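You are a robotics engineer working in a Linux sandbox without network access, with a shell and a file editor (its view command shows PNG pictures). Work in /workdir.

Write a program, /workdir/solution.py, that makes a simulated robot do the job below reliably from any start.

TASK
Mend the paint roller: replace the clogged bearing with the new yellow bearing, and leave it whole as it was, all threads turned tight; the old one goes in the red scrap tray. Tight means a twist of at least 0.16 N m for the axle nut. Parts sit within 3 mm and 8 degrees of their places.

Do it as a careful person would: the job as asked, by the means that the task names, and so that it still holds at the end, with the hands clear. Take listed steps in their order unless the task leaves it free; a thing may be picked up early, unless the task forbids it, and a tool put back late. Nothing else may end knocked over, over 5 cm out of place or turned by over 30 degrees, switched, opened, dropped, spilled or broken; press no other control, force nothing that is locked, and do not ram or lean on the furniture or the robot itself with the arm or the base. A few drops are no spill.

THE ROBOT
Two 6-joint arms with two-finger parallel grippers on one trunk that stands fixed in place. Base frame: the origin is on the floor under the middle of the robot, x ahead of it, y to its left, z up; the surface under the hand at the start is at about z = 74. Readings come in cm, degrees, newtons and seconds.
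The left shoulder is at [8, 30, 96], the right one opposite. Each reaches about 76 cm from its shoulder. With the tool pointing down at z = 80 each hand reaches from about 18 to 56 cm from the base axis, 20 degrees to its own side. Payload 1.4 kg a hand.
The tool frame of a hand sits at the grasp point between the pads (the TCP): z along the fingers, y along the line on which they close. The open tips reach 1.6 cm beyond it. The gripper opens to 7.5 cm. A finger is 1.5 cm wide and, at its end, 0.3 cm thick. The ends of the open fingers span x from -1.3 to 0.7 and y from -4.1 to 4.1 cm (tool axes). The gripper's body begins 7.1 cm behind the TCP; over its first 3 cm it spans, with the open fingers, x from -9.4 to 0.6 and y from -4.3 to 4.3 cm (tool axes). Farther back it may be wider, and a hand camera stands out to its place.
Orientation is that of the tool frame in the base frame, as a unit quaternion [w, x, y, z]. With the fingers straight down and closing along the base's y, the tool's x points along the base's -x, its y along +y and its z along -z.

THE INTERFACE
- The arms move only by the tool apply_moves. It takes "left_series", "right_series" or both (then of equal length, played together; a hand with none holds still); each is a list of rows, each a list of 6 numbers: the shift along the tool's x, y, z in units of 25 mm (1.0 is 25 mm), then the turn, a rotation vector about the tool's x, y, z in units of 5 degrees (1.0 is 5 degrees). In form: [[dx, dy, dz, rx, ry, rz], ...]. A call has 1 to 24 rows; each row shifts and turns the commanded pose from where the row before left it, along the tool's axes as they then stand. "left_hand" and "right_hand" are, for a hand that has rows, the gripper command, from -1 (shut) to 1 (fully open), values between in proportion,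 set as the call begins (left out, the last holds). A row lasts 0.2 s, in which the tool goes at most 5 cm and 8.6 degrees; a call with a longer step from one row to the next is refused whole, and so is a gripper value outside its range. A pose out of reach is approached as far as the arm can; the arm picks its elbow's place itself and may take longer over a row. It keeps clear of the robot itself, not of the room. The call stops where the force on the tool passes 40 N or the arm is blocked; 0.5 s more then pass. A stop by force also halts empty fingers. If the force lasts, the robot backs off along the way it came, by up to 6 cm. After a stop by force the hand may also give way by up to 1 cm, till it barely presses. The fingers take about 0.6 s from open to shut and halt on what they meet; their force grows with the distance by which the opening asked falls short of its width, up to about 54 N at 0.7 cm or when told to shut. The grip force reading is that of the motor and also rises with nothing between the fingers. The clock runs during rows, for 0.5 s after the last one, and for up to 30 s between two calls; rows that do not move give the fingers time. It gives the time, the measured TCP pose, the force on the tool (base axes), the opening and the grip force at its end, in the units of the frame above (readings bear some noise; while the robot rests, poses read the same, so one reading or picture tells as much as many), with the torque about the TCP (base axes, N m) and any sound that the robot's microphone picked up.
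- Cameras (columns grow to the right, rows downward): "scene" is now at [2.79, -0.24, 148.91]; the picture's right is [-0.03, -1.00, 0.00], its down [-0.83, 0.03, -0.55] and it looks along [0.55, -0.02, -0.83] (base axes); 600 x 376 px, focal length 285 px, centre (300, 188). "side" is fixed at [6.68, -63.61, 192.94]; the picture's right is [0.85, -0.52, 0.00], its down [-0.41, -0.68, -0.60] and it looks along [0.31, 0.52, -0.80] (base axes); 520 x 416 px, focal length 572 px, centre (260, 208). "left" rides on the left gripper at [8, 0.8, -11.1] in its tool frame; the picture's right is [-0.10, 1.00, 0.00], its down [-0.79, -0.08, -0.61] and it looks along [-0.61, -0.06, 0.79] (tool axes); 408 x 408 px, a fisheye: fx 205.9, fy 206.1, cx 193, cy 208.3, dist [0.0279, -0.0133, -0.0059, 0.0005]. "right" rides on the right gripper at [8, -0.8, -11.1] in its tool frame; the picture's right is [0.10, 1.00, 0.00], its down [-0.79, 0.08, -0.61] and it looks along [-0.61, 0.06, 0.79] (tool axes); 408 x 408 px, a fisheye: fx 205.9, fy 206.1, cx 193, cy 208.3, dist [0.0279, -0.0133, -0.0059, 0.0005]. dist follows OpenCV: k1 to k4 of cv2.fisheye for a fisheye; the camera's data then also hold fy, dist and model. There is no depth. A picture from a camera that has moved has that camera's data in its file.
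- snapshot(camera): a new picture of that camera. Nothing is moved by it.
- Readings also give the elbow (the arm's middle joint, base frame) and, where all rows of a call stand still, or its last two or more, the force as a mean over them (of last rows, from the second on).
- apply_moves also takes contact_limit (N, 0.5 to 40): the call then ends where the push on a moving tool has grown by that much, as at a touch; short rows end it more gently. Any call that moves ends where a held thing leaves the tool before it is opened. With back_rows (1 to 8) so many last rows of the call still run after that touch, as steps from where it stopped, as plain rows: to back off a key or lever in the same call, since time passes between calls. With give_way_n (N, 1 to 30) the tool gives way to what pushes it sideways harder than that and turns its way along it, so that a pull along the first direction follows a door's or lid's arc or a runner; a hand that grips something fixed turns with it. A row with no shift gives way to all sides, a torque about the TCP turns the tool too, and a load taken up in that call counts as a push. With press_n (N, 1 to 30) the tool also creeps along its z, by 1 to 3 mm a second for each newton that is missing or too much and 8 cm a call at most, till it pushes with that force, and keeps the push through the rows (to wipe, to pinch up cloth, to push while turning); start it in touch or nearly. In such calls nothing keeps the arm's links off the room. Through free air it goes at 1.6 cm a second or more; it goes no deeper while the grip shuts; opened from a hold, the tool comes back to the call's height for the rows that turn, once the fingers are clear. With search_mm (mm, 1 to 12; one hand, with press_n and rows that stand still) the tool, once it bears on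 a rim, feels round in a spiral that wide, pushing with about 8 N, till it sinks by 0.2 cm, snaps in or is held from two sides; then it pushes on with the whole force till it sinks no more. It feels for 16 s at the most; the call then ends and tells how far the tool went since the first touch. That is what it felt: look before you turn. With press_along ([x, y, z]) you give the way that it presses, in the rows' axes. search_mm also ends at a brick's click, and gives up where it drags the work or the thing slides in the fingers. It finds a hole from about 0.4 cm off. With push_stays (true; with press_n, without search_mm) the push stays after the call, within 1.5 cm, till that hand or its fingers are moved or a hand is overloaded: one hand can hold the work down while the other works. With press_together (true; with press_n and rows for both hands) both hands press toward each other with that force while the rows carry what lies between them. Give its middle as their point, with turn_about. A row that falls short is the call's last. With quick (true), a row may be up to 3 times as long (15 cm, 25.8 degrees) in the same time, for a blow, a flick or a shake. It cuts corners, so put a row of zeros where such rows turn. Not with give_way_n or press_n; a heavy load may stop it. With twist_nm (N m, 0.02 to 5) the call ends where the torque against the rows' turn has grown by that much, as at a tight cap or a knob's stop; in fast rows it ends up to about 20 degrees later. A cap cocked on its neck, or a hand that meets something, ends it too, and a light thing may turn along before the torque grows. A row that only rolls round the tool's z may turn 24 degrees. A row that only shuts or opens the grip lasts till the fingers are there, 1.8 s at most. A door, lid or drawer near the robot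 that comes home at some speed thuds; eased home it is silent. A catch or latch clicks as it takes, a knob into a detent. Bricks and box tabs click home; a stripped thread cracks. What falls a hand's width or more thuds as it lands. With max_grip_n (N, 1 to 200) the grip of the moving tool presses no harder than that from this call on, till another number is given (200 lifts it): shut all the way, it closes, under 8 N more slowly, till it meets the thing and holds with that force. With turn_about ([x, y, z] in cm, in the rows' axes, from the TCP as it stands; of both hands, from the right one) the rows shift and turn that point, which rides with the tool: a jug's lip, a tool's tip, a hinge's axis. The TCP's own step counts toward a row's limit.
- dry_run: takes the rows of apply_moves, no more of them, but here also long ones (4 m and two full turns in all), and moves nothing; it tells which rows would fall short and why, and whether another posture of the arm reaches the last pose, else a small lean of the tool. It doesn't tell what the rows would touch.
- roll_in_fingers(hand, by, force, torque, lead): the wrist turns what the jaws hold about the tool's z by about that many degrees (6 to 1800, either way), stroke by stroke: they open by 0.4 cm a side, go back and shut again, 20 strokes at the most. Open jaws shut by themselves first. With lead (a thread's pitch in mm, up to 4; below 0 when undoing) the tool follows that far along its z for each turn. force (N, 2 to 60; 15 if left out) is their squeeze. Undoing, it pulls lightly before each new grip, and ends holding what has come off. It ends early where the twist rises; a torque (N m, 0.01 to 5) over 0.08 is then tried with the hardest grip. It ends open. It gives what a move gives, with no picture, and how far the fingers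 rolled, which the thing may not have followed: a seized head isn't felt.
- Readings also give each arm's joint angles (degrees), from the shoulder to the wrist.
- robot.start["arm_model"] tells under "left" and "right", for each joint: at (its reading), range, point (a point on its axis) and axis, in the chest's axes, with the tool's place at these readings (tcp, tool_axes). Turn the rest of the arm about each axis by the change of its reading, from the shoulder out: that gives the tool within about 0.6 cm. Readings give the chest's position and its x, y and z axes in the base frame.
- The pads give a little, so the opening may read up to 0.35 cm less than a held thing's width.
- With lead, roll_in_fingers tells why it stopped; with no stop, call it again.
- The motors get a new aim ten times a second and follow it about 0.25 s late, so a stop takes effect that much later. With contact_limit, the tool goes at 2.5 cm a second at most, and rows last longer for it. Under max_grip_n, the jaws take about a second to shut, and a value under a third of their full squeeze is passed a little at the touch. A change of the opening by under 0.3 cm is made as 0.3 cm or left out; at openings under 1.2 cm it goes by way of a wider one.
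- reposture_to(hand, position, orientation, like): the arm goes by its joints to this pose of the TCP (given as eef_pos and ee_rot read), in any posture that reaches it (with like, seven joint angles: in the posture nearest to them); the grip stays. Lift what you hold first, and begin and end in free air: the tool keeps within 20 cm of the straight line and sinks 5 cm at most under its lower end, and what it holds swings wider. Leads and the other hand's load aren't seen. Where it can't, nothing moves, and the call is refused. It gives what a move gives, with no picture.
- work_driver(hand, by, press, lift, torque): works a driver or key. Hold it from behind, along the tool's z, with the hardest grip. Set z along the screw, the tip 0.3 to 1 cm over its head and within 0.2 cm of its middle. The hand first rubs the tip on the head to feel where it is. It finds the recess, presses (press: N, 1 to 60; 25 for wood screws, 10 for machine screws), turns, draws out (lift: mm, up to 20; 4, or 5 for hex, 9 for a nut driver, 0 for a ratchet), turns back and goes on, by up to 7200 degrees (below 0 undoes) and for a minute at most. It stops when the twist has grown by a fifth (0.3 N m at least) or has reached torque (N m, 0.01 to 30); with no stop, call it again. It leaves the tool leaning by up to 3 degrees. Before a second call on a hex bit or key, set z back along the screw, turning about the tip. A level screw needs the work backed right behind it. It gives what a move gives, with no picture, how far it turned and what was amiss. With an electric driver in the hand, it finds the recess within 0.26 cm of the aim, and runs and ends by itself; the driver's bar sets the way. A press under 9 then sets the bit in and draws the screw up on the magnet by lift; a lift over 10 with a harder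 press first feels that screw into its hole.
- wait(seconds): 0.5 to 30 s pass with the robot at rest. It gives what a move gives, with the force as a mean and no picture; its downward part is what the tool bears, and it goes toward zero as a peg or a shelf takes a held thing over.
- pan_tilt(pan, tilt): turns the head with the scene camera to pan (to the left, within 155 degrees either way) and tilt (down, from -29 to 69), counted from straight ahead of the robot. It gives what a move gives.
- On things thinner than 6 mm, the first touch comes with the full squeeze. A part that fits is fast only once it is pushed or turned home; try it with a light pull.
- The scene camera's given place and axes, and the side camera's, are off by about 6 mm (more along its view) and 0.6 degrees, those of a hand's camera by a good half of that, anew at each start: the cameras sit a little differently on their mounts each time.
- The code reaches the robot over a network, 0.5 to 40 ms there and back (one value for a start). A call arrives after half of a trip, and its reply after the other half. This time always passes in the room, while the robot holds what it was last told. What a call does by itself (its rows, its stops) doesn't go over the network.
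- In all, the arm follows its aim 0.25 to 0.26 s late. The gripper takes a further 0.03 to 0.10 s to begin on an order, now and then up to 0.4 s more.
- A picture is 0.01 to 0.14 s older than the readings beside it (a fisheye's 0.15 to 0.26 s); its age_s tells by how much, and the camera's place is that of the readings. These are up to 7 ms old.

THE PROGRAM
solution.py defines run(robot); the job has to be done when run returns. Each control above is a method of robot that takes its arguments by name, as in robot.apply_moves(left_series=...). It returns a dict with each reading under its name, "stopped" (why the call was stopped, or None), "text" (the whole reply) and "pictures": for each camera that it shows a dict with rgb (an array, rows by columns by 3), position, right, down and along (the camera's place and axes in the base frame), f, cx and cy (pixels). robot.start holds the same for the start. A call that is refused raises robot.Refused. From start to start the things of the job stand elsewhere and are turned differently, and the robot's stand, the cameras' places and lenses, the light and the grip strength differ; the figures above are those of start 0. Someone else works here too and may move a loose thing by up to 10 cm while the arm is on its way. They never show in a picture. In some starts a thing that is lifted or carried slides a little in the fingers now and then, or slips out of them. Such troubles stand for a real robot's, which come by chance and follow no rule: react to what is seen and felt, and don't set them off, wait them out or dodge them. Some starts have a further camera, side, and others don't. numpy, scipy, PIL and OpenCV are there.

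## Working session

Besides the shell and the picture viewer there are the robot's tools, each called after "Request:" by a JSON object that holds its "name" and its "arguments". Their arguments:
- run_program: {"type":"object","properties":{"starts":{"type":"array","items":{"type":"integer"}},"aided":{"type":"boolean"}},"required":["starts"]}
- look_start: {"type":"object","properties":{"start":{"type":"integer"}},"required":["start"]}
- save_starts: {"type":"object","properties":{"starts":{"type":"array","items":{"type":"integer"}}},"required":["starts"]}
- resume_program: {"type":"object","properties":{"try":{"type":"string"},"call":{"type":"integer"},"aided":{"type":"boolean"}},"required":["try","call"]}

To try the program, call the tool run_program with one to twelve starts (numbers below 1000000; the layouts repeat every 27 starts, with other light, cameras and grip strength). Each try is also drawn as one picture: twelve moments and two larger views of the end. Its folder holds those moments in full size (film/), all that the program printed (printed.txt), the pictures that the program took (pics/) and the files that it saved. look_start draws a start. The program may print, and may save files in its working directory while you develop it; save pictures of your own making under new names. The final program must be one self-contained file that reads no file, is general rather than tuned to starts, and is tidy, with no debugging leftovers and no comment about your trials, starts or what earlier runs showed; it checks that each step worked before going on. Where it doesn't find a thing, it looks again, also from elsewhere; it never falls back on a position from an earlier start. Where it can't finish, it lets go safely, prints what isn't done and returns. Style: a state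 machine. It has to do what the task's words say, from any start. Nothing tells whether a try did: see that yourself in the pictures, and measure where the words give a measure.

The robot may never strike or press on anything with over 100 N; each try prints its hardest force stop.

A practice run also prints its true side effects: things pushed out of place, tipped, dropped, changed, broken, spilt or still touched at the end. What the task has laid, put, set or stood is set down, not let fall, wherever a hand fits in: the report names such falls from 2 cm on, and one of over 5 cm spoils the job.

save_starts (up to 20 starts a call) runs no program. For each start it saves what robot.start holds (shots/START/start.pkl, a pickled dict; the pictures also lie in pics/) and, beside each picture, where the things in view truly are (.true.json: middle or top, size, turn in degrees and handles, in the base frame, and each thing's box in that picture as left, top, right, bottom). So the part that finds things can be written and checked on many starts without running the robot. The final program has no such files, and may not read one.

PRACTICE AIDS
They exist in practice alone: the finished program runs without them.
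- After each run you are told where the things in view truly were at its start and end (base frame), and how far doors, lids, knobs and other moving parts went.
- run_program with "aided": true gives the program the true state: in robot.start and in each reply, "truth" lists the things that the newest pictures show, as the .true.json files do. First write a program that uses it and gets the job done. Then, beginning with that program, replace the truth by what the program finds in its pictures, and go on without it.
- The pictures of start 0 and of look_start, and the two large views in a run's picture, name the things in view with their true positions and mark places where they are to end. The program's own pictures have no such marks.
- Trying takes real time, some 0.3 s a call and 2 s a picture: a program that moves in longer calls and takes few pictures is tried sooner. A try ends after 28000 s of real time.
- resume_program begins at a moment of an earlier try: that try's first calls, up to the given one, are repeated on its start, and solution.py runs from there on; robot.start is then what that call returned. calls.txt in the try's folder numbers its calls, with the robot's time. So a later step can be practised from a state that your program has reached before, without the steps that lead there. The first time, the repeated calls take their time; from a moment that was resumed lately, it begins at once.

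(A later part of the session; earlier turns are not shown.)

```bash
cd /workdir && cat src/f_job.py
```

```text
# ---------------------------------------------------------------- the job

THREAD = 0.87                    # how far the nut rises till it is off
STROKE = 150.0                   # the wrist's turn, in degrees, between two grips of the nut
RISE = 0.15 * STROKE / 360       # the nut's way in a stroke
TIGHT, TIGHT_ENOUGH = 0.34, 0.28       # twists as they are read, with up to 0.1 N m of the wrist's own friction
CENTRED = 0.2                    # how far from the axle the sleeve may be seen
MOST_TROUBLES = 12


class Job:
    """The state machine: each state is a method that returns the next one."""

    def __init__(self, robot):
        self.link, self.bench = Link(robot), Bench()
        self.hands = [Hand(self.link, side, self.bench) for side in ("left", "right")]
        self.hand = None                   # the one that works on the roller
        self.threaded, self.tight, self.strokes = True, False, 0
        self.misplaced, self.reseats = None, 0         # a part on the axle that has to be put on anew
        self.reserved = {}
        self.entry = None                  # where, from the plate's middle, parts have been found to go on the axle

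    def run(self):
        state, troubles = self.survey, 0
        while state:
            try:
                state = state()
            except (Trouble, np.linalg.LinAlgError) as trouble:
                print(f"Trouble: {trouble}.")
                troubles += 1
                state = self.recover if troubles <= MOST_TROUBLES else self.give_up

    def choose(self):
        """Picks the next step by what is on the axle."""
        bench = self.bench
        if bench.stack != bench.mended[:len(bench.stack)] or self.misplaced in bench.stack:
            return self.unscrew if bench.stack[-1] is bench.nut else self.take_off
        if bench.stack != bench.mended:
            return self.put_on
        if not self.tight:
            return self.screw_on
        return self.finish if bench.in_tray else self.scrap

    # -- finding things

    def survey(self):
        for hand in self.hands:
            hand.stand_by()
        for pan, tilt in ((0, 55), (-30, 58), (30, 58), (-60, 58), (60, 58), (0, 40)):
            self.link.call("pan_tilt", pan=pan, tilt=tilt)
            self.link.call("wait", seconds=0.5)
            view = self.link.view("scene")
            board = find_board(view, lambda pose: sum((hand.body(pose) for hand in self.hands), []))
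            if board:
                break
        else:
            raise Trouble("the work board is nowhere in sight")
        for hand in self.hands:
            hand.board = board
        view.pose = board.inv @ view.pose
        self.bench.tray = find_tray(view, [])
        self.hand = max(self.hands, key=lambda hand: hand.plan_grasp(self.bench.nut)[1])
        self.use(self.hand)
        return self.search

    def use(self, hand):
        """Gets the other hand out of the way, and this one ready."""
        for other in self.hands:
            if other is not hand:
                other.park()
        if not hand.calibrated:
            hand.calibrate(np.zeros(3) if hand is self.hand else np.array([4.0, -44.0, 0.0]))
        return hand

    def lookouts(self):
        """Views of the board, one after another, from more and more places."""
        for roll in (0, 60, -60):
            for y in (-14, -28, 0):
                yield self.hand, self.use(self.hand).overlook(np.array([4.0, y, 0.0]), roll)
        for hand in self.hands:
            if hand is not self.hand:
                for y in (-28, -42):
                    yield hand, self.use(hand).overlook(np.array([4.0, y, 0.0]))

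    def search(self):
        """Finds the parts whose places are not known."""
        lost = [part for part in self.bench.parts if part.pose is None]
        for hand, view in self.lookouts() if lost else ():
            for part in lost:
                part.pose = part.pose or hand.spot(part, view)
            if all(part.pose for part in lost):
                break
        for part in lost:
            if part.pose is None:
                raise Trouble(f"the {part.name} is nowhere in sight")
        return self.choose if self.reserved else self.reserve

    def seen_on_axle(self, part, height):
        """Looks from above, from up to three sides, whether a part is the top one on the axle."""
        hand = self.use(self.hand)
        part.pose = upright(*hand.plate.p[:2], height)
        return any(hand.measure(part, hand.overlook(np.zeros(3), roll), 0.13) for roll in (0, 50, -50))

    def inspect(self):
        """Checks what is known against fresh views: a part may have been moved, or have fallen on the axle."""
        bench = self.bench
        while bench.stack and not self.seen_on_axle(bench.stack[-1], bench.stack[-1].pose.p[2]):
            bench.stack.pop().pose = None
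            self.tight = False
        view = self.hand.overlook(np.array([4.0, -14.0, 0.0]))
        for part in bench.parts:
            if part.pose is None and len(bench.stack) < 4 and part.seat == bench.mended[len(bench.stack)].seat:
                if self.seen_on_axle(part, part.seat + THREAD * (part is bench.nut)):
                    bench.stack.append(part)
                    self.threaded = part is bench.nut
                else:
                    part.pose = None
            elif part.pose and part not in bench.stack and not (part is bench.clogged and bench.in_tray):
                if not self.hand.measure(part, view):
                    part.pose = None
        return self.search

    # -- when something has gone wrong

    def empty(self, hand):
        """Sets down what a hand holds, or notes that it is gone, and lifts the hand clear."""
        bench, part = self.bench, hand.held
        if part and hand.grips(part):
            if np.linalg.norm((hand.pose @ hand.grip).p[:2] - hand.plate.p[:2]) < 2:
                self.lift_clear(hand)
            return self.put_aside(hand)
        if part:
            part.pose = hand.held = None
            bench.stack = [other for other in bench.stack if other is not part]
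        if hand.opening == 0:
            hand.set_opening(hand.width + 1.0)
        if hand.calibrated and hand.pose.p[2] < ABOVE_AXLE + 2:
            with suppress(Trouble):
                hand.move(hand.pose.shifted(3 * UP), speed=0.8)

    def recover(self):
        if self.hand is None or not self.hand.calibrated:
            return self.survey
        if self.threaded and self.hand.held is self.bench.nut:
            self.hand.held = None
        for hand in self.hands:
            self.empty(hand)
        return self.inspect

    def give_up(self):
        bench = self.bench
        for hand in self.hands if self.hand else ():
            for step in (self.empty, Hand.lower_and_open, Hand.park):
                with suppress(Trouble, np.linalg.LinAlgError):
                    step(hand)
        undone = [f"the {part.name} is not on the axle" for part in bench.mended if part not in bench.stack]
        undone += ["the nut is not tightened"] * (not self.tight) + ["the clogged bearing is not in the tray"] * (not bench.in_tray)
        print("Not done:", "; ".join(undone) or "the hands are not parked")

    # -- loose parts

    def room_at(self, spots, part):
        """The share that spots have of the room that a part needs; the hand needs much of it beside tall things."""
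        bench = self.bench
        things = [(self.hand.plate((x, 0, 0)), 2.0, 4.0 if x and part.wall else 9.0) for x in range(0, 20, 3)]
        things += [(bench.tray.p, 8.0, 3.5)] if bench.tray else []
        for other in bench.parts:
            place = self.reserved.get(other) if other in bench.stack else other.pose and other.pose.p
            if other is not part and place is not None:
                together = {part, other} in ({bench.sleeve, bench.new}, {bench.sleeve, bench.clogged})
                things.append((place, other.radius, 9.0 if together else 3.5))
        return np.min([(np.linalg.norm((spots - place)[:, :2], axis=1) - radius - part.radius) / gap
                       for place, radius, gap in things], axis=0)

    def spots_for(self, hand, part, grip, receiver=None, lean=None):
        """The places on the board that a hand, and a receiver with that lean, can reach; the best first."""
        spots = level_grid((BOARD[0] + 3, 15, -44, PLATE[2] - 3.9), 1.0).reshape(-1, 3)
        spots = spots[(spots[:, 0] > BOARD[0] + 1 + part.pieces[0][0]) & (hand.distance(spots) < hand.span(grip))]
        far = np.linalg.norm(spots, axis=1)
        if receiver not in (None, hand):
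            far = np.maximum(hand.distance(spots), receiver.distance(spots))
        if receiver:
            far = far + 20 * (receiver.distance(spots) > receiver.span(part.grip(lean)))
        room = self.room_at(spots, part)
        return spots[np.argsort(far / 80 - np.minimum(room, 1.0) + 9 * (room < 0.25))]

    def receiver_of(self, part):
        return (self.scrapper(), 30) if part is self.bench.clogged else ()

    def reserve(self):
        """Shares out the room on the board among the parts that will come off."""
        for part in self.bench.stack * 4:
            for spot in self.spots_for(self.hand, part, part.grip(), *self.receiver_of(part))[:1]:
                self.reserved[part] = spot
        return self.choose

    def put_aside(self, hand, *receiver):
        """Sets the held part down on the best place that the hand gets well at."""
        part = hand.held
        spots = self.spots_for(hand, part, hand.grip, *(receiver or self.receiver_of(part)))
        spots = spots[self.room_at(spots, part) > 0.15][:80]
        for least in (0.4, 0.05):
            for spot in spots:
                if hand.plan_release(part, spot, hand.grip)[1] > least:
                    return hand.set_down(spot)
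        raise Trouble(f"there is no free place for the {part.name}")

    def fetch(self, part, hand, leans):
        """Picks up a loose part; if it is out of that hand's reach, it is first moved nearer."""
        for _ in range(3):
            lean, score = hand.best_lean(part, leans)
            if score >= 0:
                return self.use(hand).pick_up(part, lean)
            options = [(*h.best_lean(part, (part.lean, 10, 25, 40)), h) for h in (hand, *self.hands)]
            lean, score, helper = max(options, key=lambda option: option[1])
            self.use(helper).pick_up(part, lean)
            self.put_aside(helper, hand, leans[-1])
        raise Trouble(f"the {part.name} cannot be brought within reach")

    # -- the nut

    def at_nut(self, angle, rise=0.0):
        """The tool's pose on the nut, at an angle from the middle of the wrist's range."""
        nut = self.bench.nut
        return upright(*nut.pose.p + rise * UP, self.hand.outward(nut.pose.p) + angle) @ nut.grip().inv

    def turn_wrist(self, to, rise=(0.0, 0.0), step=7.5, **options):
        """Turns the hand about the nut to an angle, in rows of `step` degrees, going from one height to another."""
        hand = self.hand
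        now = wrapped(heading_of(hand.tool_at(hand.aim)) - hand.outward(self.bench.nut.pose.p))
        hand.move(*[self.at_nut(*row) for row in np.linspace((now, rise[0]), (to, rise[1]), int(abs(to - now) / step) + 2)],
                  speed=2.7, **options)

    def regrip_nut(self, angle):
        hand, nut = self.hand, self.bench.nut
        hand.set_opening(nut.width + 1.3)
        self.turn_wrist(angle, (0.5, 0.5))
        hand.move(self.at_nut(angle, 0.1), speed=0.2, rest=0)
        hand.settle(self.at_nut(angle), 0.12, 0.1)
        hand.shut(50)
        if not hand.grips(nut):
            raise Trouble("the fingers missed the nut")

    def measure_nut(self):
        """Corrects the nut's place by sight; returns its height over its seat, by its parallax against the end bearing."""
        hand, nut, below = self.hand, self.bench.nut, self.bench.end_bearing
        view, z = hand.look(), nut.pose.p[2]
        if hand.measure(below, view):
            pose, agreement, _ = nut.fit(view, upright(*below.pose.p[:2], z), (0.04, 0.04, 0.4, 0.3, 0.3))
            z = pose.p[2] if agreement > 0.6 else z
        nut.pose.p[2] = np.clip((nut.pose.p[2] + z) / 2, nut.seat, nut.seat + THREAD + 0.1)
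        hand.measure(nut, view)
        return z - nut.seat

    def nut_is_free(self):
        """A light pull tells whether the nut has left its thread."""
        hand = self.hand
        tool, before = hand.tool_at(hand.aim), hand.pose.p[2]
        hand.move(tool.shifted(0.7 * UP), speed=0.4)
        free = hand.pose.p[2] - before > 0.3
        if not free:
            hand.move(tool)
        return free

    def unscrew(self):
        hand, nut = self.hand, self.bench.nut
        self.threaded, self.tight = True, False
        hand.approach(nut)
        for count in range(36):
            self.regrip_nut(-STROKE / 2)
            self.turn_wrist(STROKE / 2, (0, RISE))
            nut.pose = nut.pose.shifted(RISE * UP)
            if nut.pose.p[2] > nut.seat + THREAD + 0.03 and count % 2 == 0:
                nut.pose.p[2] = nut.seat + THREAD + 0.04
                hand.hold(nut)
                if self.nut_is_free():
                    self.threaded = False
                    return self.set_aside
                hand.held = None
            if count % 4 == 3:
                self.measure_nut()
        raise Trouble("the nut does not come off")

    def screw_on(self):
        """Runs the nut down, stroke by stroke, till the twist rises."""
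        hand, nut = self.hand, self.bench.nut
        self.threaded = True
        if hand.held:
            hand.held, nut.pose = None, upright(*nut.pose.p[:2], nut.seat + THREAD - 0.1)
            hand.shut(50)
        else:
            hand.approach(nut)
            self.regrip_nut(STROKE / 2)
        for count in range(24):
            try:
                self.turn_wrist(-STROKE / 2, (-0.1, -0.1 - RISE), 7.5 if nut.pose.p[2] > nut.seat + 0.2 else 3.5, twist_nm=0.2)
            except Stopped:
                break
            nut.pose.p[2] = max(nut.pose.p[2] - RISE, nut.seat)
            if count % 3 == 0:
                self.measure_nut()
            self.regrip_nut(STROKE / 2)
        return self.tighten

    def tighten(self):
        """Turns the nut by small steps till the twist is there, or till the fingers roll over its corners."""
        hand, nut, most = self.hand, self.bench.nut, 0.0
        hand.set_opening(nut.width + 1.3)
        hand.move(hand.pose.shifted(0.6 * UP), speed=0.3)
        self.measure_nut()
        self.regrip_nut(30)
        for angle in np.arange(28.5, -30, -1.5):
            self.turn_wrist(angle)
            twist = hand.reading("ft_torque")[2]
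            most = max(most, twist)
            if most > TIGHT or most > max(TIGHT_ENOUGH, twist + 0.1):
                break
        hand.let_go(nut, nut.pose)
        if most < TIGHT_ENOUGH:
            self.strokes += 1
            if self.strokes % 4 == 0:
                raise Trouble("the nut does not get tight")
        elif self.measure_nut() > 0.4:
            self.misplaced = nut
            raise Trouble("the nut has jammed above its seat")
        else:
            self.tight = True
        return self.choose

    # -- taking the roller apart

    def take_off(self):
        part = self.bench.stack[-1]
        self.hand.take(part, higher=0.2 if part is self.bench.end_bearing else 0.0)
        return self.set_aside

    def lift_clear(self, hand):
        """Lifts the held part along the axle till it is seen above it."""
        part, heading = hand.held, heading_of(hand.pose)
        if part.wall and (hand.pose @ hand.grip).p[2] < HUB_TOP:
            hand.carry(upright(*hand.plate.p[:2], HUB_TOP + 2, heading), 0.4)
            hand.held_pose()
        for _ in range(3):
            hand.carry(upright(*hand.plate.p[:2], ABOVE_AXLE, heading), 0.5)
            if hand.held_pose().p[2] > AXLE_TOP + 0.5:
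                self.bench.stack = [other for other in self.bench.stack if other is not part]
                self.misplaced = None if part is self.misplaced else self.misplaced
                return
        raise Trouble(f"the {part.name} does not come off the axle")

    def set_aside(self):
        self.lift_clear(self.hand)
        self.put_aside(self.hand)
        return self.choose

    # -- putting it together

    def slip_over(self, place, edge, heading):
        """Lowers the held part past an edge at that height; where it catches, it lifts and tries beside. Returns where."""
        hand = self.hand
        through = edge - (0.22 if hand.held is self.bench.nut else 0.4)
        for count in range(28):
            spot = place + 0.07 * np.sqrt(count) * np.array([np.cos(2.4 * count), np.sin(2.4 * count)])
            if hand.tap(upright(*spot, edge, heading), 0.8) < through:
                return spot
        raise Trouble(f"the {hand.held.name} does not go on")

    def put_on(self):
        """Fetches the next part and threads it on the axle; the sleeve also has to go over the bearing's hub."""
        hand, bench = self.hand, self.bench
        part = bench.mended[len(bench.stack)]
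        self.fetch(part, hand, (part.lean,))
        heading, score = hand.plan_axle(part, hand.grip)
        if score < 0:
            raise Trouble(f"the {part.name} lies badly in the fingers")
        hand.travel(upright(*hand.plate.p[:2], ABOVE_AXLE, heading) @ hand.grip.inv)
        hand.held_pose()
        place = hand.plate.p[:2]
        if part is bench.sleeve:
            hand.align(upright(*place, AXLE_TOP + 1.0, heading), 0.3, 2)
            hand.carry(upright(*place, HUB_TOP + 1.2, heading))
            hand.held_pose()
            self.slip_over(place, HUB_TOP, heading)
        else:
            if self.entry is None:
                self.entry = 0.1 * unit((hand.shoulder - hand.plate.p)[:2])
            self.entry = self.slip_over(place + self.entry, AXLE_TOP, heading) - place
        bench.stack.append(part)
        return self.screw_on if part is bench.nut else self.seat

    def seat(self):
        """Lowers the held part to its seat, lets go, and checks that it sits there."""
        hand, bench, part = self.hand, self.bench, self.hand.held
        goal = upright(*hand.plate.p[:2], part.seat, heading_of(hand.pose))
        above = 0.9 if part is bench.end_bearing else 0.4
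        for _ in range(3):
            hand.carry(goal.shifted((above + 0.2) * UP), 0.4)
            hand.align(goal.shifted(above * UP), 0.1, 2)
            hand.carry(goal.shifted(-0.35 * UP), 0.2)
            if hand.held_pose().p[2] < part.seat + 0.35:
                break
        else:
            self.misplaced = bench.sleeve if part is bench.end_bearing else None
            raise Trouble(f"the {part.name} does not get down to its seat")
        hand.let_go(part, goal)
        if not hand.measure(part, hand.look()):
            raise Trouble(f"the {part.name} is not seen on its seat")
        if part is bench.sleeve and np.linalg.norm((part.pose.p - hand.plate.p)[:2]) > CENTRED and self.reseats < 3:
            self.reseats += 1
            hand.take(part)
            return self.seat
        return self.choose

    # -- the scrap

    def scrapper(self):
        """The hand that is nearer to the tray."""
        tray = self.bench.tray.p if self.bench.tray else np.array([9.0, BOARD[2], 0.0])
        return min(self.hands, key=lambda hand: hand.distance(tray))

    def locate_tray(self, hand):
        bench = self.bench
        point = bench.tray.p if bench.tray else np.array([9.0, BOARD[2] + 8, 0.0])
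        for roll, y in ((0, 0), (50, 0), (-50, 0), (0, 12)):
            tray = find_tray(hand.overlook(point + (0, y, 0), roll), hand.solids(bench.tray))
            if tray:
                bench.tray = tray
                return
        raise Trouble("the scrap tray is nowhere in sight")

    def tray_is_there(self, hand):
        view, ring = hand.look(), self.bench.tray(4 * circle(30) + TRAY_FLOOR * UP)
        ring = ring[view.sees(ring, hand.solids(self.bench.tray))]
        return len(ring) > 0 and view.look_up(red(*tints(view)), view.project(ring)).mean() > 0.75

    def scrap(self):
        bench, hand = self.bench, self.scrapper()
        self.locate_tray(self.use(hand))
        self.fetch(bench.clogged, hand, (10, 25, 35))
        for _ in range(3):
            hand.bring_over(bench.tray(TRAY_FLOOR * UP))
            if self.tray_is_there(hand):
                break
            self.locate_tray(hand)
        hand.set_down(bench.tray(TRAY_FLOOR * UP), 0.15)
        if not self.tray_is_there(hand):
            raise Trouble("the clogged bearing is not seen in the tray")
        bench.in_tray = True
        return self.choose

    def finish(self):
        for hand in self.hands:
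            hand.park()
        print("Done: the roller is whole with its new bearing, the nut is tight, and the clogged bearing is in the tray.")


def run(robot):
    Job(robot).run()
```

```bash
cd /workdir && cat src/b_board.py src/c_parts.py
```

```text
# ---------------------------------------------------------------- the board and the fingers in a picture
# Work frame: the origin is on the board's top under the axle, x points along the handle, z up.

BOARD_HEIGHT = 74.9                # about, in the base frame
BOARD = (-8.0, 26.0, -57.0, 5.0)
PLATE = (-3.48, 19.05, -3.98, 3.98)
TABLE_TOP, PLATE_TOP = -0.9, 0.8
HANDLE, HANDLE_HEIGHT = (7.0, 19.0, -1.2, 1.2), 9.3
BOARD_EDGE_Z = (-0.37, 0.0)        # the height of the outline where a side faces the camera, and where not
PLATE_EDGE_Z = (0.54, PLATE_TOP)

# A finger's outline in the tool frame, y counted outward from its pad.
FINGER_BACK = np.array([[-0.77, 0, 0.95], [-1.67, 0, -0.1], [-2.32, 0, -1.15], [-3.07, 0, -2.35]])
FINGER_FRONT = np.array([[0.86, 0.165, 0.75], [0.86, 0.45, -1.05], [0.86, 0.786, -2.15],
                         [0.86, 1.476, -3.75], [0.86, 2.016, -5.05]])


def slab_edges(bounds, heights, spacing, eye):
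    """Points on the outline of a flat box, and their outward normals."""
    x0, x1, y0, y1 = bounds
    corners = np.array([(x0, y0), (x1, y0), (x1, y1), (x0, y1), (x0, y0)])
    points, normals = [], []
    for a, b in zip(corners[:-1], corners[1:]):
        outward = unit([b[1] - a[1], a[0] - b[0], 0])
        z = heights[0] if (eye[:2] - a) @ outward[:2] > 0 else heights[1]
        points.append(line_points((*a, z), (*b, z), int(np.linalg.norm(b - a) / spacing))[1:-1])
        normals.append(np.tile(outward, (len(points[-1]), 1)))
    return np.vstack(points), np.vstack(normals)


def woodiness(view):
    warmth = (view.rgb[..., 0] - view.rgb[..., 2]) / (view.rgb.sum(2) + 30)
    return blur(np.clip((warmth - 0.03) / 0.12, 0, 1), 1.2)


def inset(bounds, points):
    """How far points lie inside a rectangle."""
    x0, x1, y0, y1 = bounds
    x, y = points[..., 0], points[..., 1]
    return np.minimum(np.minimum(x - x0, x1 - x), np.minimum(y - y0, y1 - y))


def level_grid(bounds, spacing, z=0.0):
    x0, x1, y0, y1 = bounds
    x, y = np.meshgrid(np.arange(x0, x1 + 1e-6, spacing), np.arange(y0, y1 + 1e-6, spacing), indexing="ij")
    return np.stack([x, y, np.full(x.shape, float(z))], -1)


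def mean_over(image, region):
    """At each pixel, the image's mean over a region about it."""
    return cv2.filter2D(np.asarray(image, np.float32), -1, region / region.sum())


def find_board(view, robot_solids):
    """The work frame in the base frame, from a picture of the head's camera, or None."""
    grid = level_grid((-40, 130, -110, 110), 1.0, BOARD_HEIGHT)
    seen = view.sees(grid.reshape(-1, 3), robot_solids(Pose())).reshape(grid.shape[:2])
    wood = np.where(seen, view.look_up(woodiness(view), view.project(grid)), 0.5)
    bluish = blur(np.clip(5 * (view.rgb[..., 2] - view.rgb[..., 0]) / (view.rgb.sum(2) + 30) - 0.5, 0, 1), 1.0)
    blue = view.look_up(bluish, view.project(grid + HANDLE_HEIGHT * UP))
    best, board = -1.0, None
    for heading in range(0, 360, 3):
        near = upright(0, 0, 0, heading).inv(level_grid((-66, 66, -66, 66), 1.0))
        edge, plate = inset(BOARD, near), inset(PLATE, near)
        score = (mean_over(wood, abs(edge - 2) < 2) - mean_over(wood, abs(edge + 2) < 2)
                 + 0.4 * (mean_over(wood, edge > 0) - mean_over(wood, plate > 0)) + mean_over(blue, inset(HANDLE, near) > 0))
        if score.max() > best:
            best, board = score.max(), upright(*grid.reshape(-1, 3)[score.argmax()], heading)

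    camera = board.inv @ view.pose
    H = derivative(lambda d: camera.step_to(Pose().nudged(d).inv @ camera), 6)
    spread = np.eye(9) * 1e-4
    spread[:6, :6] = H @ np.diag(np.array([1.2, 1.2, 0.7, 0.5, 0.5, 2.0]) ** 2) @ H.T
    solids = frame_solids(Pose()) + [Cylinder(Pose(), 2.8, 3, 15)] + robot_solids(board)
    step, _, agreement = fit_camera(view, camera, np.zeros(3), spread, solids)
    fitted = view.pose @ camera.nudged(step[:6]).inv
    if agreement > 0.55:
        return upright(*fitted.p[:2], (fitted.p[2] + 2 * BOARD_HEIGHT) / 3, turn_of(fitted.R)[2])


def fit_camera(view, camera, plate, spread, solids):
    """Fits a camera's pose and the base plate's place (x, y, heading) to the edges of the board and the plate."""
    board_points, board_normals = slab_edges(BOARD, BOARD_EDGE_Z, 0.7, camera.p)
    plate_points, plate_normals = slab_edges(PLATE, PLATE_EDGE_Z, 0.4, camera.p)
    outward = np.vstack([board_normals, -plate_normals])

    def points_at(step):
        x, y, heading = plate + step[6:]
        return np.vstack([board_points, upright(x, y, 0, heading)(plate_points)])

    def outline(step):
        points, pose = points_at(step), camera.nudged(step[:6])
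        seen = view.sees(points, solids, pose)
        normals = view.normals(points, np.cross(outward, UP), outward, pose)[seen]
        return lambda s: view.project(points_at(s)[seen], camera.nudged(s[:6])), normals

    rough = np.trace(spread[3:6, 3:6]) > 0.8 or np.trace(spread[:3, :3]) > 0.2
    warmth = blur(view.rgb[..., 0] - view.rgb[..., 2], 0.7)
    return fit_outline(view, outline, spread, woodiness(view) if rough else None, warmth, 12, 3.0,
                       ((6, 2.5), (4, 1.5), (3, 0.8), (2, 0.4), (2, 0.3)))


def fit_mount(view, given, width):
    """The camera's true pose in the tool frame, from the outline of the open fingers, and the share that agrees."""
    points, tangents, outward = [], [], []
    for side in (-1, 1):
        for edge, out in ((FINGER_BACK, -side), (FINGER_FRONT, side)):
            corners = (edge + [0, width / 2, 0]) * [1, side, 1]
            for a, b in zip(corners[:-1], corners[1:]):
                points.append(line_points(a, b, 6))
                tangents.append(np.tile(unit(b - a), (6, 1)))
                outward.append(np.tile([0.0, out, 0.0], (6, 1)))
    points, tangents, outward = np.vstack(points), np.vstack(tangents), np.vstack(outward)

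    def outline(step):
        return lambda s: view.project(points, given.nudged(s)), view.normals(points, tangents, outward, given.nudged(step))

    darkness = -blur(np.minimum(view.rgb.mean(2), 110), 0.7)
    step, _, agreement = fit_outline(view, outline, np.eye(6), None, darkness, 12, 1 / 6,
                                     ((14, 4), (8, 2), (4, 1), (3, 0.5), (3, 0.5)))
    return given.nudged(step), agreement


def hand_mask(view, mount, width):
    """The pixels of a hand camera that lie in the lens's circle and are not covered by the gripper."""
    h, w = view.rgb.shape[:2]
    covered = np.zeros((h, w), np.uint8)
    for side in (-1, 1):
        finger = np.vstack([[[0.2, 0, 1.6], [0.8, 0.2, 1.6]], FINGER_FRONT, [[0.86, 2.5, -7.0], [0.86, 0, -7.0], [-6, 0, -6.0]],
                            FINGER_BACK[::-1]])
        outline = view.project((finger + [0, width / 2, 0]) * [1, side, 1], mount)
        cv2.fillConvexPoly(covered, cv2.convexHull(np.round(outline).astype(np.int32)), 1)
    rail = view.project(line_points((0.8, -7, -6.6), (0.8, 7, -6.6), 15), mount)
    body = np.vstack([rail, [[rail[-1, 0] - 40, h], [rail[0, 0] + 40, h]]])
    cv2.fillPoly(covered, [np.round(body).astype(np.int32)], 1)
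    rows, columns = np.mgrid[:h, :w]
    in_circle = np.hypot(columns - view.centre[0], rows - view.centre[1]) < 1.04 * view.focal[0]
    in_circle &= (np.minimum(rows, h - 1 - rows) > 3) & (np.minimum(columns, w - 1 - columns) > 3)
    return in_circle & (cv2.dilate(covered, np.ones((5, 5), np.uint8)) == 0)


# ---------------------------------------------------------------- the roller's parts

AXLE_TOP, HUB_TOP = 15.25, 4.7
ABOVE_AXLE = AXLE_TOP + 1.5
TRAY, TRAY_HEIGHT, TRAY_FLOOR = (-5.0, 5.0, -5.0, 5.0), 2.2, 0.4
SEARCHED = (-20.0, 26.0, -69.0, 17.0)      # the board and the table round it
PAD = np.array([0.05, 0.0, 1.15])      # where the pads pinch a part, in the tool frame


def soft(x):
    return np.clip(0.5 + x, 0, 1)


def tints(view):
    """Each pixel's greenness, blueness and brightness: logarithms, counted from those of the board's wood."""
    if view.tints is None:
        r, g, b = np.moveaxis(np.log(blur(view.rgb, 0.7) + 10), 2, 0)
        tint = np.stack([g - r, b - (r + g) / 2, (r + g + b) / 3], -1)
        x, y = np.meshgrid(np.arange(-7, 25), np.arange(-44, -5))
        spots = np.c_[x.ravel(), y.ravel(), np.zeros(x.size)]
        wood = view.look_up(tint, view.project(spots[view.sees(spots, [])]))
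        view.tints = tint - (np.median(wood, axis=0) if len(wood) > 20 else (-0.24, -0.5, 4.75))
    return np.moveaxis(view.tints, 2, 0)


def golden(green, blue, light):
    return np.maximum(soft((-0.22 - blue) / 0.25), soft((light - 0.35) / 0.2) * soft((0.15 - blue) / 0.1)) * soft((green + 0.25) / 0.15)


def red(green, blue, light):
    return soft((-0.4 - green) / 0.2)


def black(green, blue, light):
    return soft((blue - 0.2) / 0.2) * soft((-0.3 - light) / 0.5)


def cream(green, blue, light):
    return soft((blue - 0.13) / 0.12) * soft((light + 0.35) / 0.4) * soft((0.46 - blue) / 0.14)


def grey(green, blue, light):
    return soft((blue - 0.13) / 0.12) * soft((light + 0.55) / 0.4)


class Part:
    """A stack of cylinders (radius, from, to) about a bore; its pose is that of the middle of its underside.

    seat: its height on the axle; pinch: the pads' height on it; width: the opening that is read on it;
    lean: the hand's lean there; wall: for a tube that is pinched by its wall, how far that is from its middle.
    """

    def __init__(self, name, pieces, bore, colour, seat, pinch, width, lean, wall=0.0):
        self.name, self.pieces, self.bore, self.colour = name, pieces, bore, colour
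        self.seat, self.pinch, self.width, self.lean, self.wall = seat, pinch, width, lean, wall
        self.radius, self.height = max(p[0] for p in pieces), max(p[2] for p in pieces)
        self.opening = width + (1.0 if wall else 2.1)
        self.pose = None

    def solids(self, pose=None):
        return [Cylinder(pose or self.pose, *piece) for piece in self.pieces]

    def grip(self, lean=None):
        """Its pose in the tool frame when it is taken as planned."""
        axes = tool_axes(0, self.lean if lean is None else lean)
        return Pose((0, self.wall, self.pinch) - axes @ PAD, axes).inv

    def edges(self, eye):
        """Its silhouette and the rim of its bore in its own frame: points, tangents and outward directions."""
        edges = []
        for radius, low, high in self.pieces:
            ring = circle(int(20 + 14 * radius))
            for z, up in ((low, -UP), (high, UP)):
                edges.append(np.hstack([radius * ring + z * UP, np.cross(UP, ring), ring + up]))
            if np.hypot(*eye[:2]) > radius:
                for side in (-1, 1):
                    angle = np.arctan2(eye[1], eye[0]) + side * np.arccos(radius / np.hypot(*eye[:2]))
                    out = np.array([np.cos(angle), np.sin(angle), 0])
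                    line = line_points(radius * out + low * UP, radius * out + high * UP, int((high - low) / 0.3) + 1)
                    edges.append(np.hstack([line, np.tile(np.r_[UP, out], (len(line), 1))]))
        edges = np.vstack(edges)
        for solid in self.solids(Pose()):
            edges = edges[~solid.hides(edges[:, :3], eye, 9.0)]
        if not -0.5 < eye[2] < self.height + 0.5:
            ring = circle(int(10 + 14 * self.bore))
            rim = self.bore * ring + (self.height if eye[2] > 0 else 0) * UP
            edges = np.vstack([edges, np.hstack([rim, np.cross(UP, ring), -ring])])
        return edges[:, :3], edges[:, 3:6], edges[:, 6:]

    def fit(self, view, guess, spread, solids=(), pivot=0.0):
        """Its pose in a picture, the share of its outline that agrees, and how well its colour does.

        The guess has that spread along its own axes, and about its x and y at the height `pivot`.
        """
        def pose_at(step):
            return guess @ Pose(step[:3] + pivot * UP, turn([step[3], step[4], 0])) @ Pose(-pivot * UP)

        def outline(step):
            pose = pose_at(step)
            points, tangents, outward = self.edges(pose.inv(view.pose.p))
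            seen = view.sees(pose(points), solids)
            normals = view.normals(points, tangents, outward, pose.inv @ view.pose)[seen]
            return lambda s: view.project(pose_at(s)(points[seen])) + s[5] * normals, normals

        likeness = self.colour(*tints(view))
        colours = blur(view.rgb, 0.6)
        step, _, agreement = fit_outline(view, outline, np.diag(np.r_[spread, 0.25] ** 2), likeness, colours, 7, 3.0,
                                         ((3, 1.2), (2, 0.6), (2, 0.4), (2, 0.4)))
        pixels_at, normals = outline(step)
        colour = view.look_up(likeness, pixels_at(step) - 2.5 * normals).mean() if len(normals) else 0.0
        return pose_at(step), agreement, colour

    def likely_places(self, view, solids):
        """Where a picture shows the part's colour in a patch of its size."""
        likeness, grid = self.colour(*tints(view)), level_grid(SEARCHED, 0.5)
        maps = [level_map(view, likeness, grid + z * UP, solids) for z in np.linspace(0.5, self.height - 1, 4)]
        around = disc(self.radius + 2.5, 0.5) & ~disc(self.radius + 1.0, 0.5)
        level = np.mean(maps, axis=0)
        return peaks(mean_over(level, disc(self.radius, 0.5)) - mean_over(level, around), grid, 4, 0.25)


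def disc(radius, spacing):
    return np.linalg.norm(level_grid((-7, 7, -7, 7), spacing), axis=-1) <= radius


def peaks(score, grid, count, least):
    """The places of a map's highest peaks."""
    top = (score >= cv2.dilate(score, np.ones((9, 9), np.uint8))) & (score > least)
    return grid[top][np.argsort(-score[top])[:count]]


def level_map(view, image, grid, solids):
    """An image's values at the points of a grid; zero where they are hidden."""
    seen = view.sees(grid.reshape(-1, 3), solids).reshape(grid.shape[:2])
    return view.look_up(image, view.project(grid)) * seen


def find_tray(view, solids):
    """The scrap tray's pose in a picture, or None."""
    redness, grid = red(*tints(view)), level_grid(SEARCHED, 0.5, TRAY_HEIGHT / 2)
    score = mean_over(level_map(view, redness, grid, solids), disc(TRAY[1], 0.5))
    for place in peaks(score, grid, 2, 0.5):
        def pose_at(step):
            return upright(*place[:2] + step[:2], 0, step[2])

        def outline(step):
            pose = pose_at(step)
            points, outward = slab_edges(TRAY, (0, TRAY_HEIGHT), 0.5, pose.inv(view.pose.p))
            seen = view.sees(pose(points), solids)
            normals = view.normals(points, np.cross(outward, UP), outward, pose.inv @ view.pose)[seen]
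            return lambda s: view.project(pose_at(s)(points[seen])), normals

        step, _, agreement = fit_outline(view, outline, np.diag([1.0, 1.0, 400.0]), redness, blur(view.rgb, 0.6), 7, 3.0)
        if agreement > 0.5:
            return pose_at(step)


def circle(count):
    angles = np.arange(count) * 2 * np.pi / count
    return np.c_[np.cos(angles), np.sin(angles), np.zeros(count)]


def roller_parts():
    """The sleeve counts as one part with the core inside it: the fingers pinch both their walls."""
    bearing = ((2.3, 0, 0.5), (1.25, 0.5, 1.7))
    return (Part("clogged bearing", bearing, 0.45, grey, 3.0, 1.2, 2.4, -12),
            Part("new bearing", bearing, 0.45, golden, 3.0, 1.2, 2.4, -12),
            Part("sleeve", ((2.8, 0.3, 9.6), (2.5, 0, 9.9)), 1.92, cream, 3.5, 9.55, 1.3, 20, wall=2.1),
            Part("end bearing", ((1.25, 0, 0.6), (2.31, 0.6, 1.1)), 0.44, black, 12.9, 1.07, 4.5, 10),
            Part("nut", ((0.75, 0, 0.5), (1.31, 0.5, 1.5)), 0.4, golden, 14.0, 0.92, 2.55, 10))


def frame_solids(plate):
    """The roller's frame: axle, wire, handle and base plate."""
    along = plate @ Pose(HANDLE_HEIGHT * UP, turn([0, 90, 0]))
    return [Cylinder(plate, 0.38, 0, AXLE_TOP), Cylinder(plate @ Pose((5.5, 0, 0)), 0.6, 0, 9.8), Cylinder(along, 1.8, 7, 20)]


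def tray_walls(tray):
    return [Box(tray @ upright(0, 0, 0, heading), (TRAY[1] - 0.3, TRAY[2], 0), (TRAY[1], TRAY[3], TRAY_HEIGHT))
            for heading in (0, 90, 180, 270)]
```

```bash
cd /workdir && cat src/d_arm.py; cat dev/harness.py; cat dev/summ.sh
```

```text
# ---------------------------------------------------------------- an arm

SHELF = (-7.2, -42.5, 85.0), (16.2, 42.5, 89.5)        # what the arms stand on, in the base frame


class Trouble(Exception):
    """A step did not work; the state machine decides how to go on."""


class Stopped(Trouble):
    """The robot ended a move early."""


def fewest_steps(J, error, scatter=0.1):
    """The joint steps that best undo an error, given that each joint that moves adds its scatter."""
    best, least = np.zeros(6), np.inf
    for choice in range(1, 64):
        used = (choice >> np.arange(6)) & 1
        A = J * used
        step = np.linalg.solve(A.T @ A + np.eye(6), A.T @ error)
        cost = ((error - A @ step) ** 2).sum() + (A ** 2).sum(0) @ (scatter + 0.2 * abs(step)) ** 2
        if cost < least:
            best, least = step, cost
    return best


class Link:
    """The robot, with its newest readings."""

    def __init__(self, robot):
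        self.robot, self.reply = robot, robot.start

    def call(self, name, **arguments):
        try:
            reply = getattr(self.robot, name)(**arguments)
        except self.robot.Refused as refusal:
            raise Trouble(f"{name} was refused: {refusal}")
        if "left_eef_pos" in reply:
            self.reply = reply
        return reply

    def view(self, camera):
        return View(self.call("snapshot", camera=camera)["pictures"][camera])


class Arm:
    """Moves a hand to true poses in the work frame.

    A Kalman filter, fed by the hand camera's views of the board, learns how the readings differ from the truth.
    Its state: joint offsets, the joints' momentary play, the board's pose, the camera's mount, a momentary shift,
    and the place of the roller's base plate, which can creep on the board.
    """
    OFFSETS, PLAY, BOARD, MOUNT, SHIFT, PLATE = (slice(*s) for s in ((0, 6), (6, 12), (12, 18), (18, 24), (24, 27), (27, 30)))
    SPREAD = np.array([1.0, 1.2, 1.5, 2.5, 3.0, 2.0] + [0.2, 0.12, 0.15, 0.25, 0.25, 0.3]
                      + [0.9, 0.9, 0.5, 0.2, 0.2, 0.7] + [0.04] * 3 + [0.25] * 3 + [0.05] * 3 + [0.03, 0.03, 0.1])
    PASSING = np.r_[6:12, 24:27]
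    FRICTION = np.array([0.25, 0.85, 0.7, 0.6, 0.5, 0.5])      # about the degrees by which a joint trails its command

    def __init__(self, link, side):
        self.link, self.side = link, side
        self.kinematics = Kinematics(link.robot.start, side)
        self.home = self.command = self.aim = self.read_joints()
        self.sent = self.kinematics.pose(self.command)
        self.trail = np.array([-self.FRICTION, self.FRICTION])
        self.given_mounts = [self.read_pose().inv @ View(link.robot.start["pictures"][side]).pose]
        self.mount = self.given_mounts[0]
        self.board, self.opening = Pose(), 7.5
        self.forget()

    # -- readings

    def reading(self, name):
        return self.link.reply[f"{self.side}_{name}"]

    def read_pose(self):
        w, x, y, z = self.reading("ee_rot")
        return Pose(self.reading("eef_pos"), Rotation.from_quat([x, y, z, w]).as_matrix())

    def read_joints(self):
        """The joint angles, sharpened by the tool's place, which is read more finely."""
        q = np.array(self.reading("joint angles"))[REAL_JOINTS]
        pose, points, axes = self.kinematics.chain(q)
        J = np.vstack([np.radians(np.cross(axes, pose.p - points)).T * 8, axes.T])
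        error = pose.step_to(self.read_pose()) * [8, 8, 8, 1, 1, 1]
        return q + np.linalg.solve(J.T @ J + np.eye(6), J.T @ error)

    @property
    def width(self):
        return self.reading("width")

    @property
    def shoulder(self):
        return self.board.inv(self.kinematics.points[0])

    def body(self, board):
        """Solids, in the axes of `board`, round this arm's links and round the shelf that it stands on."""
        tool, joints, _ = self.kinematics.chain(self.read_joints())
        ends = board.inv(np.vstack([joints[0] - 3 * UP, joints[1:4], tool((-3, 0, -12)), tool((-1, 0, 1.6))]))
        solids = [Box(board.inv, *SHELF)]
        for a, b, radius in zip(ends, ends[1:], (5, 4, 4, 5, 7)):
            axes = turn(unit(np.cross(UP, b - a)) * angle_between(UP, b - a))
            solids.append(Cylinder(Pose(a, axes), radius, -2, np.linalg.norm(b - a) + 2))
        return solids

    # -- from readings to the truth and back

    def camera_at(self, q, state):
        flange = self.kinematics.pose(q + state[self.OFFSETS] + state[self.PLAY])
        tool = (self.board.nudged(state[self.BOARD]).inv @ flange).shifted(state[self.SHIFT])
        return tool @ self.mount.nudged(state[self.MOUNT])

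    def tool_at(self, q):
        return self.camera_at(q, self.state) @ self.true_mount.inv

    @property
    def true_mount(self):
        return self.mount.nudged(self.state[self.MOUNT])

    @property
    def pose(self):
        return self.tool_at(self.read_joints())

    @property
    def plate(self):
        x, y, heading = self.state[self.PLATE]
        return upright(x, y, 0, heading)

    def joints_for(self, pose, seed=None):
        """The joint readings at which the tool truly has that pose, and the margin there (negative: out of reach)."""
        error = self.state[self.OFFSETS] + self.state[self.PLAY]
        goal = self.board.nudged(self.state[self.BOARD]) @ pose.shifted(-self.state[self.SHIFT])
        q, reached = self.kinematics.solve(goal, (self.aim if seed is None else seed) + error)
        return q - error, self.kinematics.margin(q - error) if reached else -90.0

    # -- looking

    def forget(self):
        self.state, self.covariance = np.zeros(30), np.diag(self.SPREAD ** 2)
        self.seen_from = self.command

    def calibrate_mount(self):
        mount, share = fit_mount(self.link.view(self.side), self.given_mounts[0], self.width)
        if share > 0.6:
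            self.mount = mount
        return share > 0.6

    def take_view(self, solids):
        """Takes a picture, corrects the filter by it, and returns it with the camera's pose in the work frame."""
        self.link.call("wait", seconds=0.5)
        view = self.link.view(self.side)
        self.given_mounts.append(self.read_pose().inv @ view.pose)
        first = self.given_mounts[0]
        given = first.nudged(np.median([first.step_to(m) for m in self.given_mounts[:25]], axis=0))
        q = self.kinematics.solve(view.pose @ given.inv, self.read_joints())[0]
        self.age(q)
        guess, plate = self.camera_at(q, self.state), self.state[self.PLATE]

        def seen(state):
            return np.r_[guess.step_to(self.camera_at(q, state)), state[self.PLATE] - plate]

        H = derivative(lambda d: seen(self.state + d), 30)
        spread = H @ self.covariance @ H.T
        view.free = hand_mask(view, self.true_mount, self.width)
        step, information, view.agreement = fit_camera(view, guess, plate, spread, solids)
        if view.agreement > 0.5:
            gain = self.covariance @ H.T @ np.linalg.inv(spread)
            after = np.linalg.inv(np.linalg.inv(spread) + information)
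            self.covariance = self.covariance - gain @ (spread - after) @ gain.T
            for _ in range(2):
                self.state = self.state + gain @ (step - seen(self.state))
        view.pose = self.camera_at(q, self.state)
        view.tool = view.pose @ self.true_mount.inv
        return view

    def age(self, q):
        """Forgets the play the more, the farther the arm has gone since the last picture."""
        keep, noise = np.ones(30), np.zeros(30)
        keep[self.PASSING] = 0.9 * np.exp(-np.abs(q - self.seen_from).max() / 20)
        noise[self.PLATE] = 1.0
        self.seen_from = q
        self.state = self.state * keep
        self.covariance = self.covariance * np.outer(keep, keep) + np.diag((1 - keep ** 2 + noise ** 2) * self.SPREAD ** 2)

    # -- moving

    def play(self, commands, rest=0, **options):
        """Sends joint-space commands as rows, then `rest` rows that stand still.

        The robot takes rows to 0.1 mm and 0.01 degrees, so they are rounded here, where the rounding can be made up for.
        """
        commands = list(commands)
        commands += [commands[-1] if commands else self.command] * rest
        commands = self.in_rows(commands)
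        for first in range(0, len(commands), 24):
            rows, sent = [], self.sent
            for q in commands[first:first + 24]:
                step = sent.inv @ self.kinematics.pose(q)
                shift, rotation = step.p.round(2), turn_of(step.R).round(2)
                rows.append([*(shift / 2.5).tolist(), *(rotation / 5).tolist()])
                sent = sent @ Pose(shift, turn(rotation))
            reply = self.link.call("apply_moves", **{f"{self.side}_series": rows}, **options)
            self.command, self.sent = q, sent
            if reply["stopped"]:
                self.command = self.aim = self.read_joints()
                self.sent = self.kinematics.pose(self.command)
                raise Stopped(f"the {self.side} arm was stopped: {reply['stopped']}")

    def in_rows(self, commands):
        """The commands, with those split that ask more than a row can do."""
        rows, last = [], self.command
        for q in commands:
            step = self.kinematics.pose(last).step_to(self.kinematics.pose(q))
            count = int(max(np.linalg.norm(step[:3]) / 4.8, np.linalg.norm(step[3:]) / 8.45)) + 1
            rows += list(np.linspace(last, q, count + 1)[1:])
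            last = q
        return rows

    def trail_range(self, share):
        """That share of the range within which the joints trail their commands."""
        middle, half = self.trail.mean(0), (self.trail[1] - self.trail[0]) / 2
        return middle - share * half, middle + share * half

    def learn_trail(self, last_way):
        """Notes how far the joints that have just gone some way through free air trail their commands."""
        moved = np.array([last_way < -1.0, last_way > 1.0])
        self.trail += 0.25 * moved * (self.command - self.read_joints() - self.trail)
        self.trail[1] = np.maximum(self.trail[1], self.trail[0] + 0.5 * self.FRICTION)

    def follow(self, path, rest=1, **options):
        """Goes through joint readings, one a row, leading each joint by most of its friction."""
        lead, commands = self.command - self.aim, []
        for q in path:
            lead = np.clip(lead + 3 * (q - self.aim), *self.trail_range(0.85))
            commands.append(q + lead)
            self.aim = q
        self.play(commands, rest, **options)

    def move(self, *poses, speed=2.0, rest=1, **options):
        """Goes through true poses along straight lines, by `speed` cm a row at the most."""
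        here, path = self.tool_at(self.aim), [self.aim]
        for pose in poses:
            way = here.step_to(pose)
            count = int(max(np.linalg.norm(way[:3]) / speed, np.linalg.norm(way[3:]) / min(8.0, 3 * speed))) + 1
            for k in range(1, count + 1):
                q, margin = self.joints_for(here.nudged(way * k / count), path[-1])
                if margin < 0:
                    raise Trouble(f"a pose is out of the {self.side} arm's reach")
                path.append(q)
            here = pose
        self.follow(path[1:], rest, **options)

    def settle(self, pose, within=0.05, height=0.1, tip=Pose(), tries=12):
        """Brings the tool, or a `tip` that rides on it, to a pose by the readings; returns the error that is left.

        The joints stick and slip, so they are nudged by short pulses from the middle of their friction's range.
        """
        scale = 1 / np.array([within, within, height] + [0.7 + 4 * within] * 3)
        middle, half = self.trail.mean(0), (self.trail[1] - self.trail[0]) / 2
        boost = np.ones(6)
        for _ in range(tries):
            q = self.read_joints()
            here = self.tool_at(q) @ tip
            error = here.step_to(pose) * scale
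            if max(np.hypot(*error[:2]), abs(error[2]), np.linalg.norm(error[3:])) < 1:
                break
            step = fewest_steps(derivative(lambda d: here.step_to(self.tool_at(q + d) @ tip) * scale, 6), error)
            far = abs(step) > 0.5
            pulse = np.sign(step) * half * boost + np.where(far, 1.0, 2.3) * step
            rows = [far * pulse] * (2 * far.any()) + [pulse, far * step]
            self.play([q + middle + row for row in rows])
            stuck = (self.read_joints() - q) * np.sign(step) < 0.3 * abs(step)
            boost = np.where(stuck, np.minimum(boost + 0.25, 2.0), 1.0)
        self.aim = self.read_joints()
        return (self.pose @ tip).step_to(pose)

    def set_opening(self, width, **options):
        self.opening = width
        self.play([], 3, **{f"{self.side}_hand": float(np.clip(width / 3.75 - 1, -1, 1))}, **options)

# ---- dev harness
import pickle, time, traceback, builtins, functools
np.set_printoptions(precision=2, suppress=True, linewidth=220)
LOG=[]; DEV={'truth':[],'B':None,'n':0,'depth':0}
_out=open('out.txt','w')
def print(*a,**k): builtins.print(f"[{DEV['n']}]",*a,**k,file=_out,flush=True)
def pexc(): print(traceback.format_exc())
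_call=Link.call
def _logged(self,name,**k):
    r=_call(self,name,**k); DEV['n']+=1; LOG.append(('call',name,k,r))
    if name=='snapshot': DEV['truth']=r.get('truth',[])
    if r.get('stopped'): print('STOPPED',r['stopped'])
    for l in r.get('text','').split('\n'):
        if 'sound' in l.lower() or 'heard' in l.lower(): print('SOUND',l)
    return r
Link.call=_logged
_look=Arm.take_view
def _look2(self,*a,**k):
    v=_look(self,*a,**k)
    parts={p.name:(p.pose.p.copy(),p.pose.R.copy()) for p in self.bench.parts if p.pose is not None}
    LOG.append(('look',self.side,dict(pose=(v.pose.p,v.pose.R),tool=(v.tool.p,v.tool.R),agree=v.agreement,width=self.width,state=self.state.copy(),n=DEV['n'],parts=parts,held=self.held and self.held.name),None))
    if v.agreement<0.6: print('   low board agreement',round(v.agreement,2))
    return v
Arm.take_view=_look2
NAMES={'nut':'axle nut','end bearing':'black end','sleeve':'sleeve','core':'core','clogged bearing':'clogged','new bearing':'new yellow'}
def true_of(part):
    for t in DEV['truth']:
        if NAMES[part.name] in t['name'] and 'centre' in t: return DEV['B'].inv(t['centre']),t['tilt'],t['foot_top_z'][0]-74.9
_fit=Part.fit
def _fit2(self,view,guess,*a,**k):
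    r=_fit(self,view,guess,*a,**k); t=true_of(self) if DEV['B'] else None
    c=r[0]((0,0,self.height/2))
    print('     fit',self.name,r[0].p,'tilt %.1f'%angle_between(r[0].R[:,2],UP),'moved',r[0].p-guess.p,'agree %.2f col %.2f'%r[1:3],*(('| err',c-t[0],'tilt',t[1],'foot %.1f'%t[2]) if t else ()))
    return r
Part.fit=_fit2
def trace(cls,*names):
    for name in names:
        def wrap(f,name=name):
            @functools.wraps(f)
            def g(self,*a,**k):
                print(' '*DEV['depth']+name,*[x.name if isinstance(x,Part) else x.p if isinstance(x,Pose) else x.side if isinstance(x,Arm) else x for x in a])
                DEV['depth']+=1
                try: return f(self,*a,**k)
                finally: DEV['depth']-=1
            return g
        if hasattr(cls,name): setattr(cls,name,wrap(getattr(cls,name)))
def after(cls,*names):
    for name in names:
        def wrap(f,name=name):
            def g(self,*a,**k):
                r=f(self,*a,**k); show(self if isinstance(self,Arm) else self.hand,'    after '+name); return r
            return g
        if hasattr(cls,name): setattr(cls,name,wrap(getattr(cls,name)))
def true_board(start):
    T={t['name']:t for t in start['truth']}; b=T['roller work board']; R=turn([0,0,b['yaw']+90])
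    return Pose(np.r_[b['centre'][:2],74.9]+R@[-9,26,0],R)
def show(a,tag=''):
    p=a.pose@a.grip if a.held else a.pose; print(tag,'part' if a.held else 'tcp',p.p,'lag',(a.command-a.read_joints()).round(1),'F',a.reading('wrist_force'),'T',a.reading('ft_torque'),'w',a.width,a.reading('finger_force'))
def devsave(robot): pickle.dump({'start':robot.start,'log':LOG},open('log.pkl','wb'))
trace(Job,'survey','search','recover','fetch','locate_tray','unscrew','take_off','set_aside','inspect','give_up','seat','put_on','slip_over','screw_on','tighten','scrap','finish')
trace(Hand,'calibrate','park','approach','set_down','let_go','align','travel')
after(Hand,'shut','carry','tap'); after(Job,'turn_wrist','nut_is_free')
def result(cls,*names):
    for name in names:
        def wrap(f,name=name):
            def g(self,*a,**k):
                r=f(self,*a,**k); print('    =',name,np.round(r,2) if r is not None else r); return r
            return g
        setattr(cls,name,wrap(getattr(cls,name)))
result(Hand,'approach','tap'); result(Job,'measure_nut','tray_is_there','seen_on_axle','slip_over')
_fin=Job.finish
def _fin2(self):
    r=_fin(self)
    if DEV['B']:
        self.link.call('pan_tilt',pan=0,tilt=55); self.link.view('scene'); truth_line(self)
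        for t in DEV['truth']:
            if 'frame' in t['name'] or 'core' in t['name'] or 'tray' in t['name']: print('   TRUE',t['name'],DEV['B'].inv(t['centre']))
    return r
Job.finish=_fin2
_settle=Arm.settle
def _settle2(self,pose,*a,**k):
    n=DEV['n']; e0=(self.pose@(a[2] if len(a)>2 else Pose())).step_to(pose); e=_settle(self,pose,*a,**k); print('      settle',DEV['n']-n,'calls',e0[:3],'->',e[:3],'%.1f deg'%np.linalg.norm(e[3:])); return e
Arm.settle=_settle2
_ft=find_tray
def find_tray(*a):
    r=_ft(*a); t=[t for t in DEV['truth'] if t['name']=='red scrap tray']
    print('   tray',r and (r.p,turn_of(r.R)[2].round(1)),t and DEV['B'].inv(t[0]['centre'])); return r
_cal=Hand.calibrate
def _cal2(self,*a):
    _cal(self,*a); print('   state',self.state[:6],'mount',self.given_mounts[0].step_to(self.true_mount))
Hand.calibrate=_cal2
def truth_line(self):
    for p in self.bench.parts:
        t=true_of(p)
        if t: print('   TRUE',p.name,t[0],'tilt',t[1],'foot %.1f'%t[2],'| believed',p.pose and p.pose.p)
_rec=Job.recover
def _rec2(self):
    if DEV['B']: self.link.view('scene'); truth_line(self)
    return _rec(self)
Job.recover=_rec2
def run(robot):
    try:
        if 'truth' in robot.start: DEV['B']=true_board(robot.start)
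        Job(robot).run()
    except Exception: pexc()
    finally: devsave(robot)
#!/bin/bash
cd /workdir; for d in runs/$1*; do echo "== $d: $(grep -c 'after tap' $d/out.txt) taps; $(grep -o '^\[[0-9]*\] \(unscrew\|take_off\|put_on\|seat\|screw_on\|tighten\|scrap\|finish\|search\|give_up\)' $d/out.txt | sed 's/\[//; s/\] \(...\).*/\1/' | tr '\n' ' ')"; grep "STOP\|SOUND\|Trouble\|Error\|Not done" $d/out.txt | grep -v "stopped in row.*torque grew" | cut -c1-130 | head -${2:-8}; done
```

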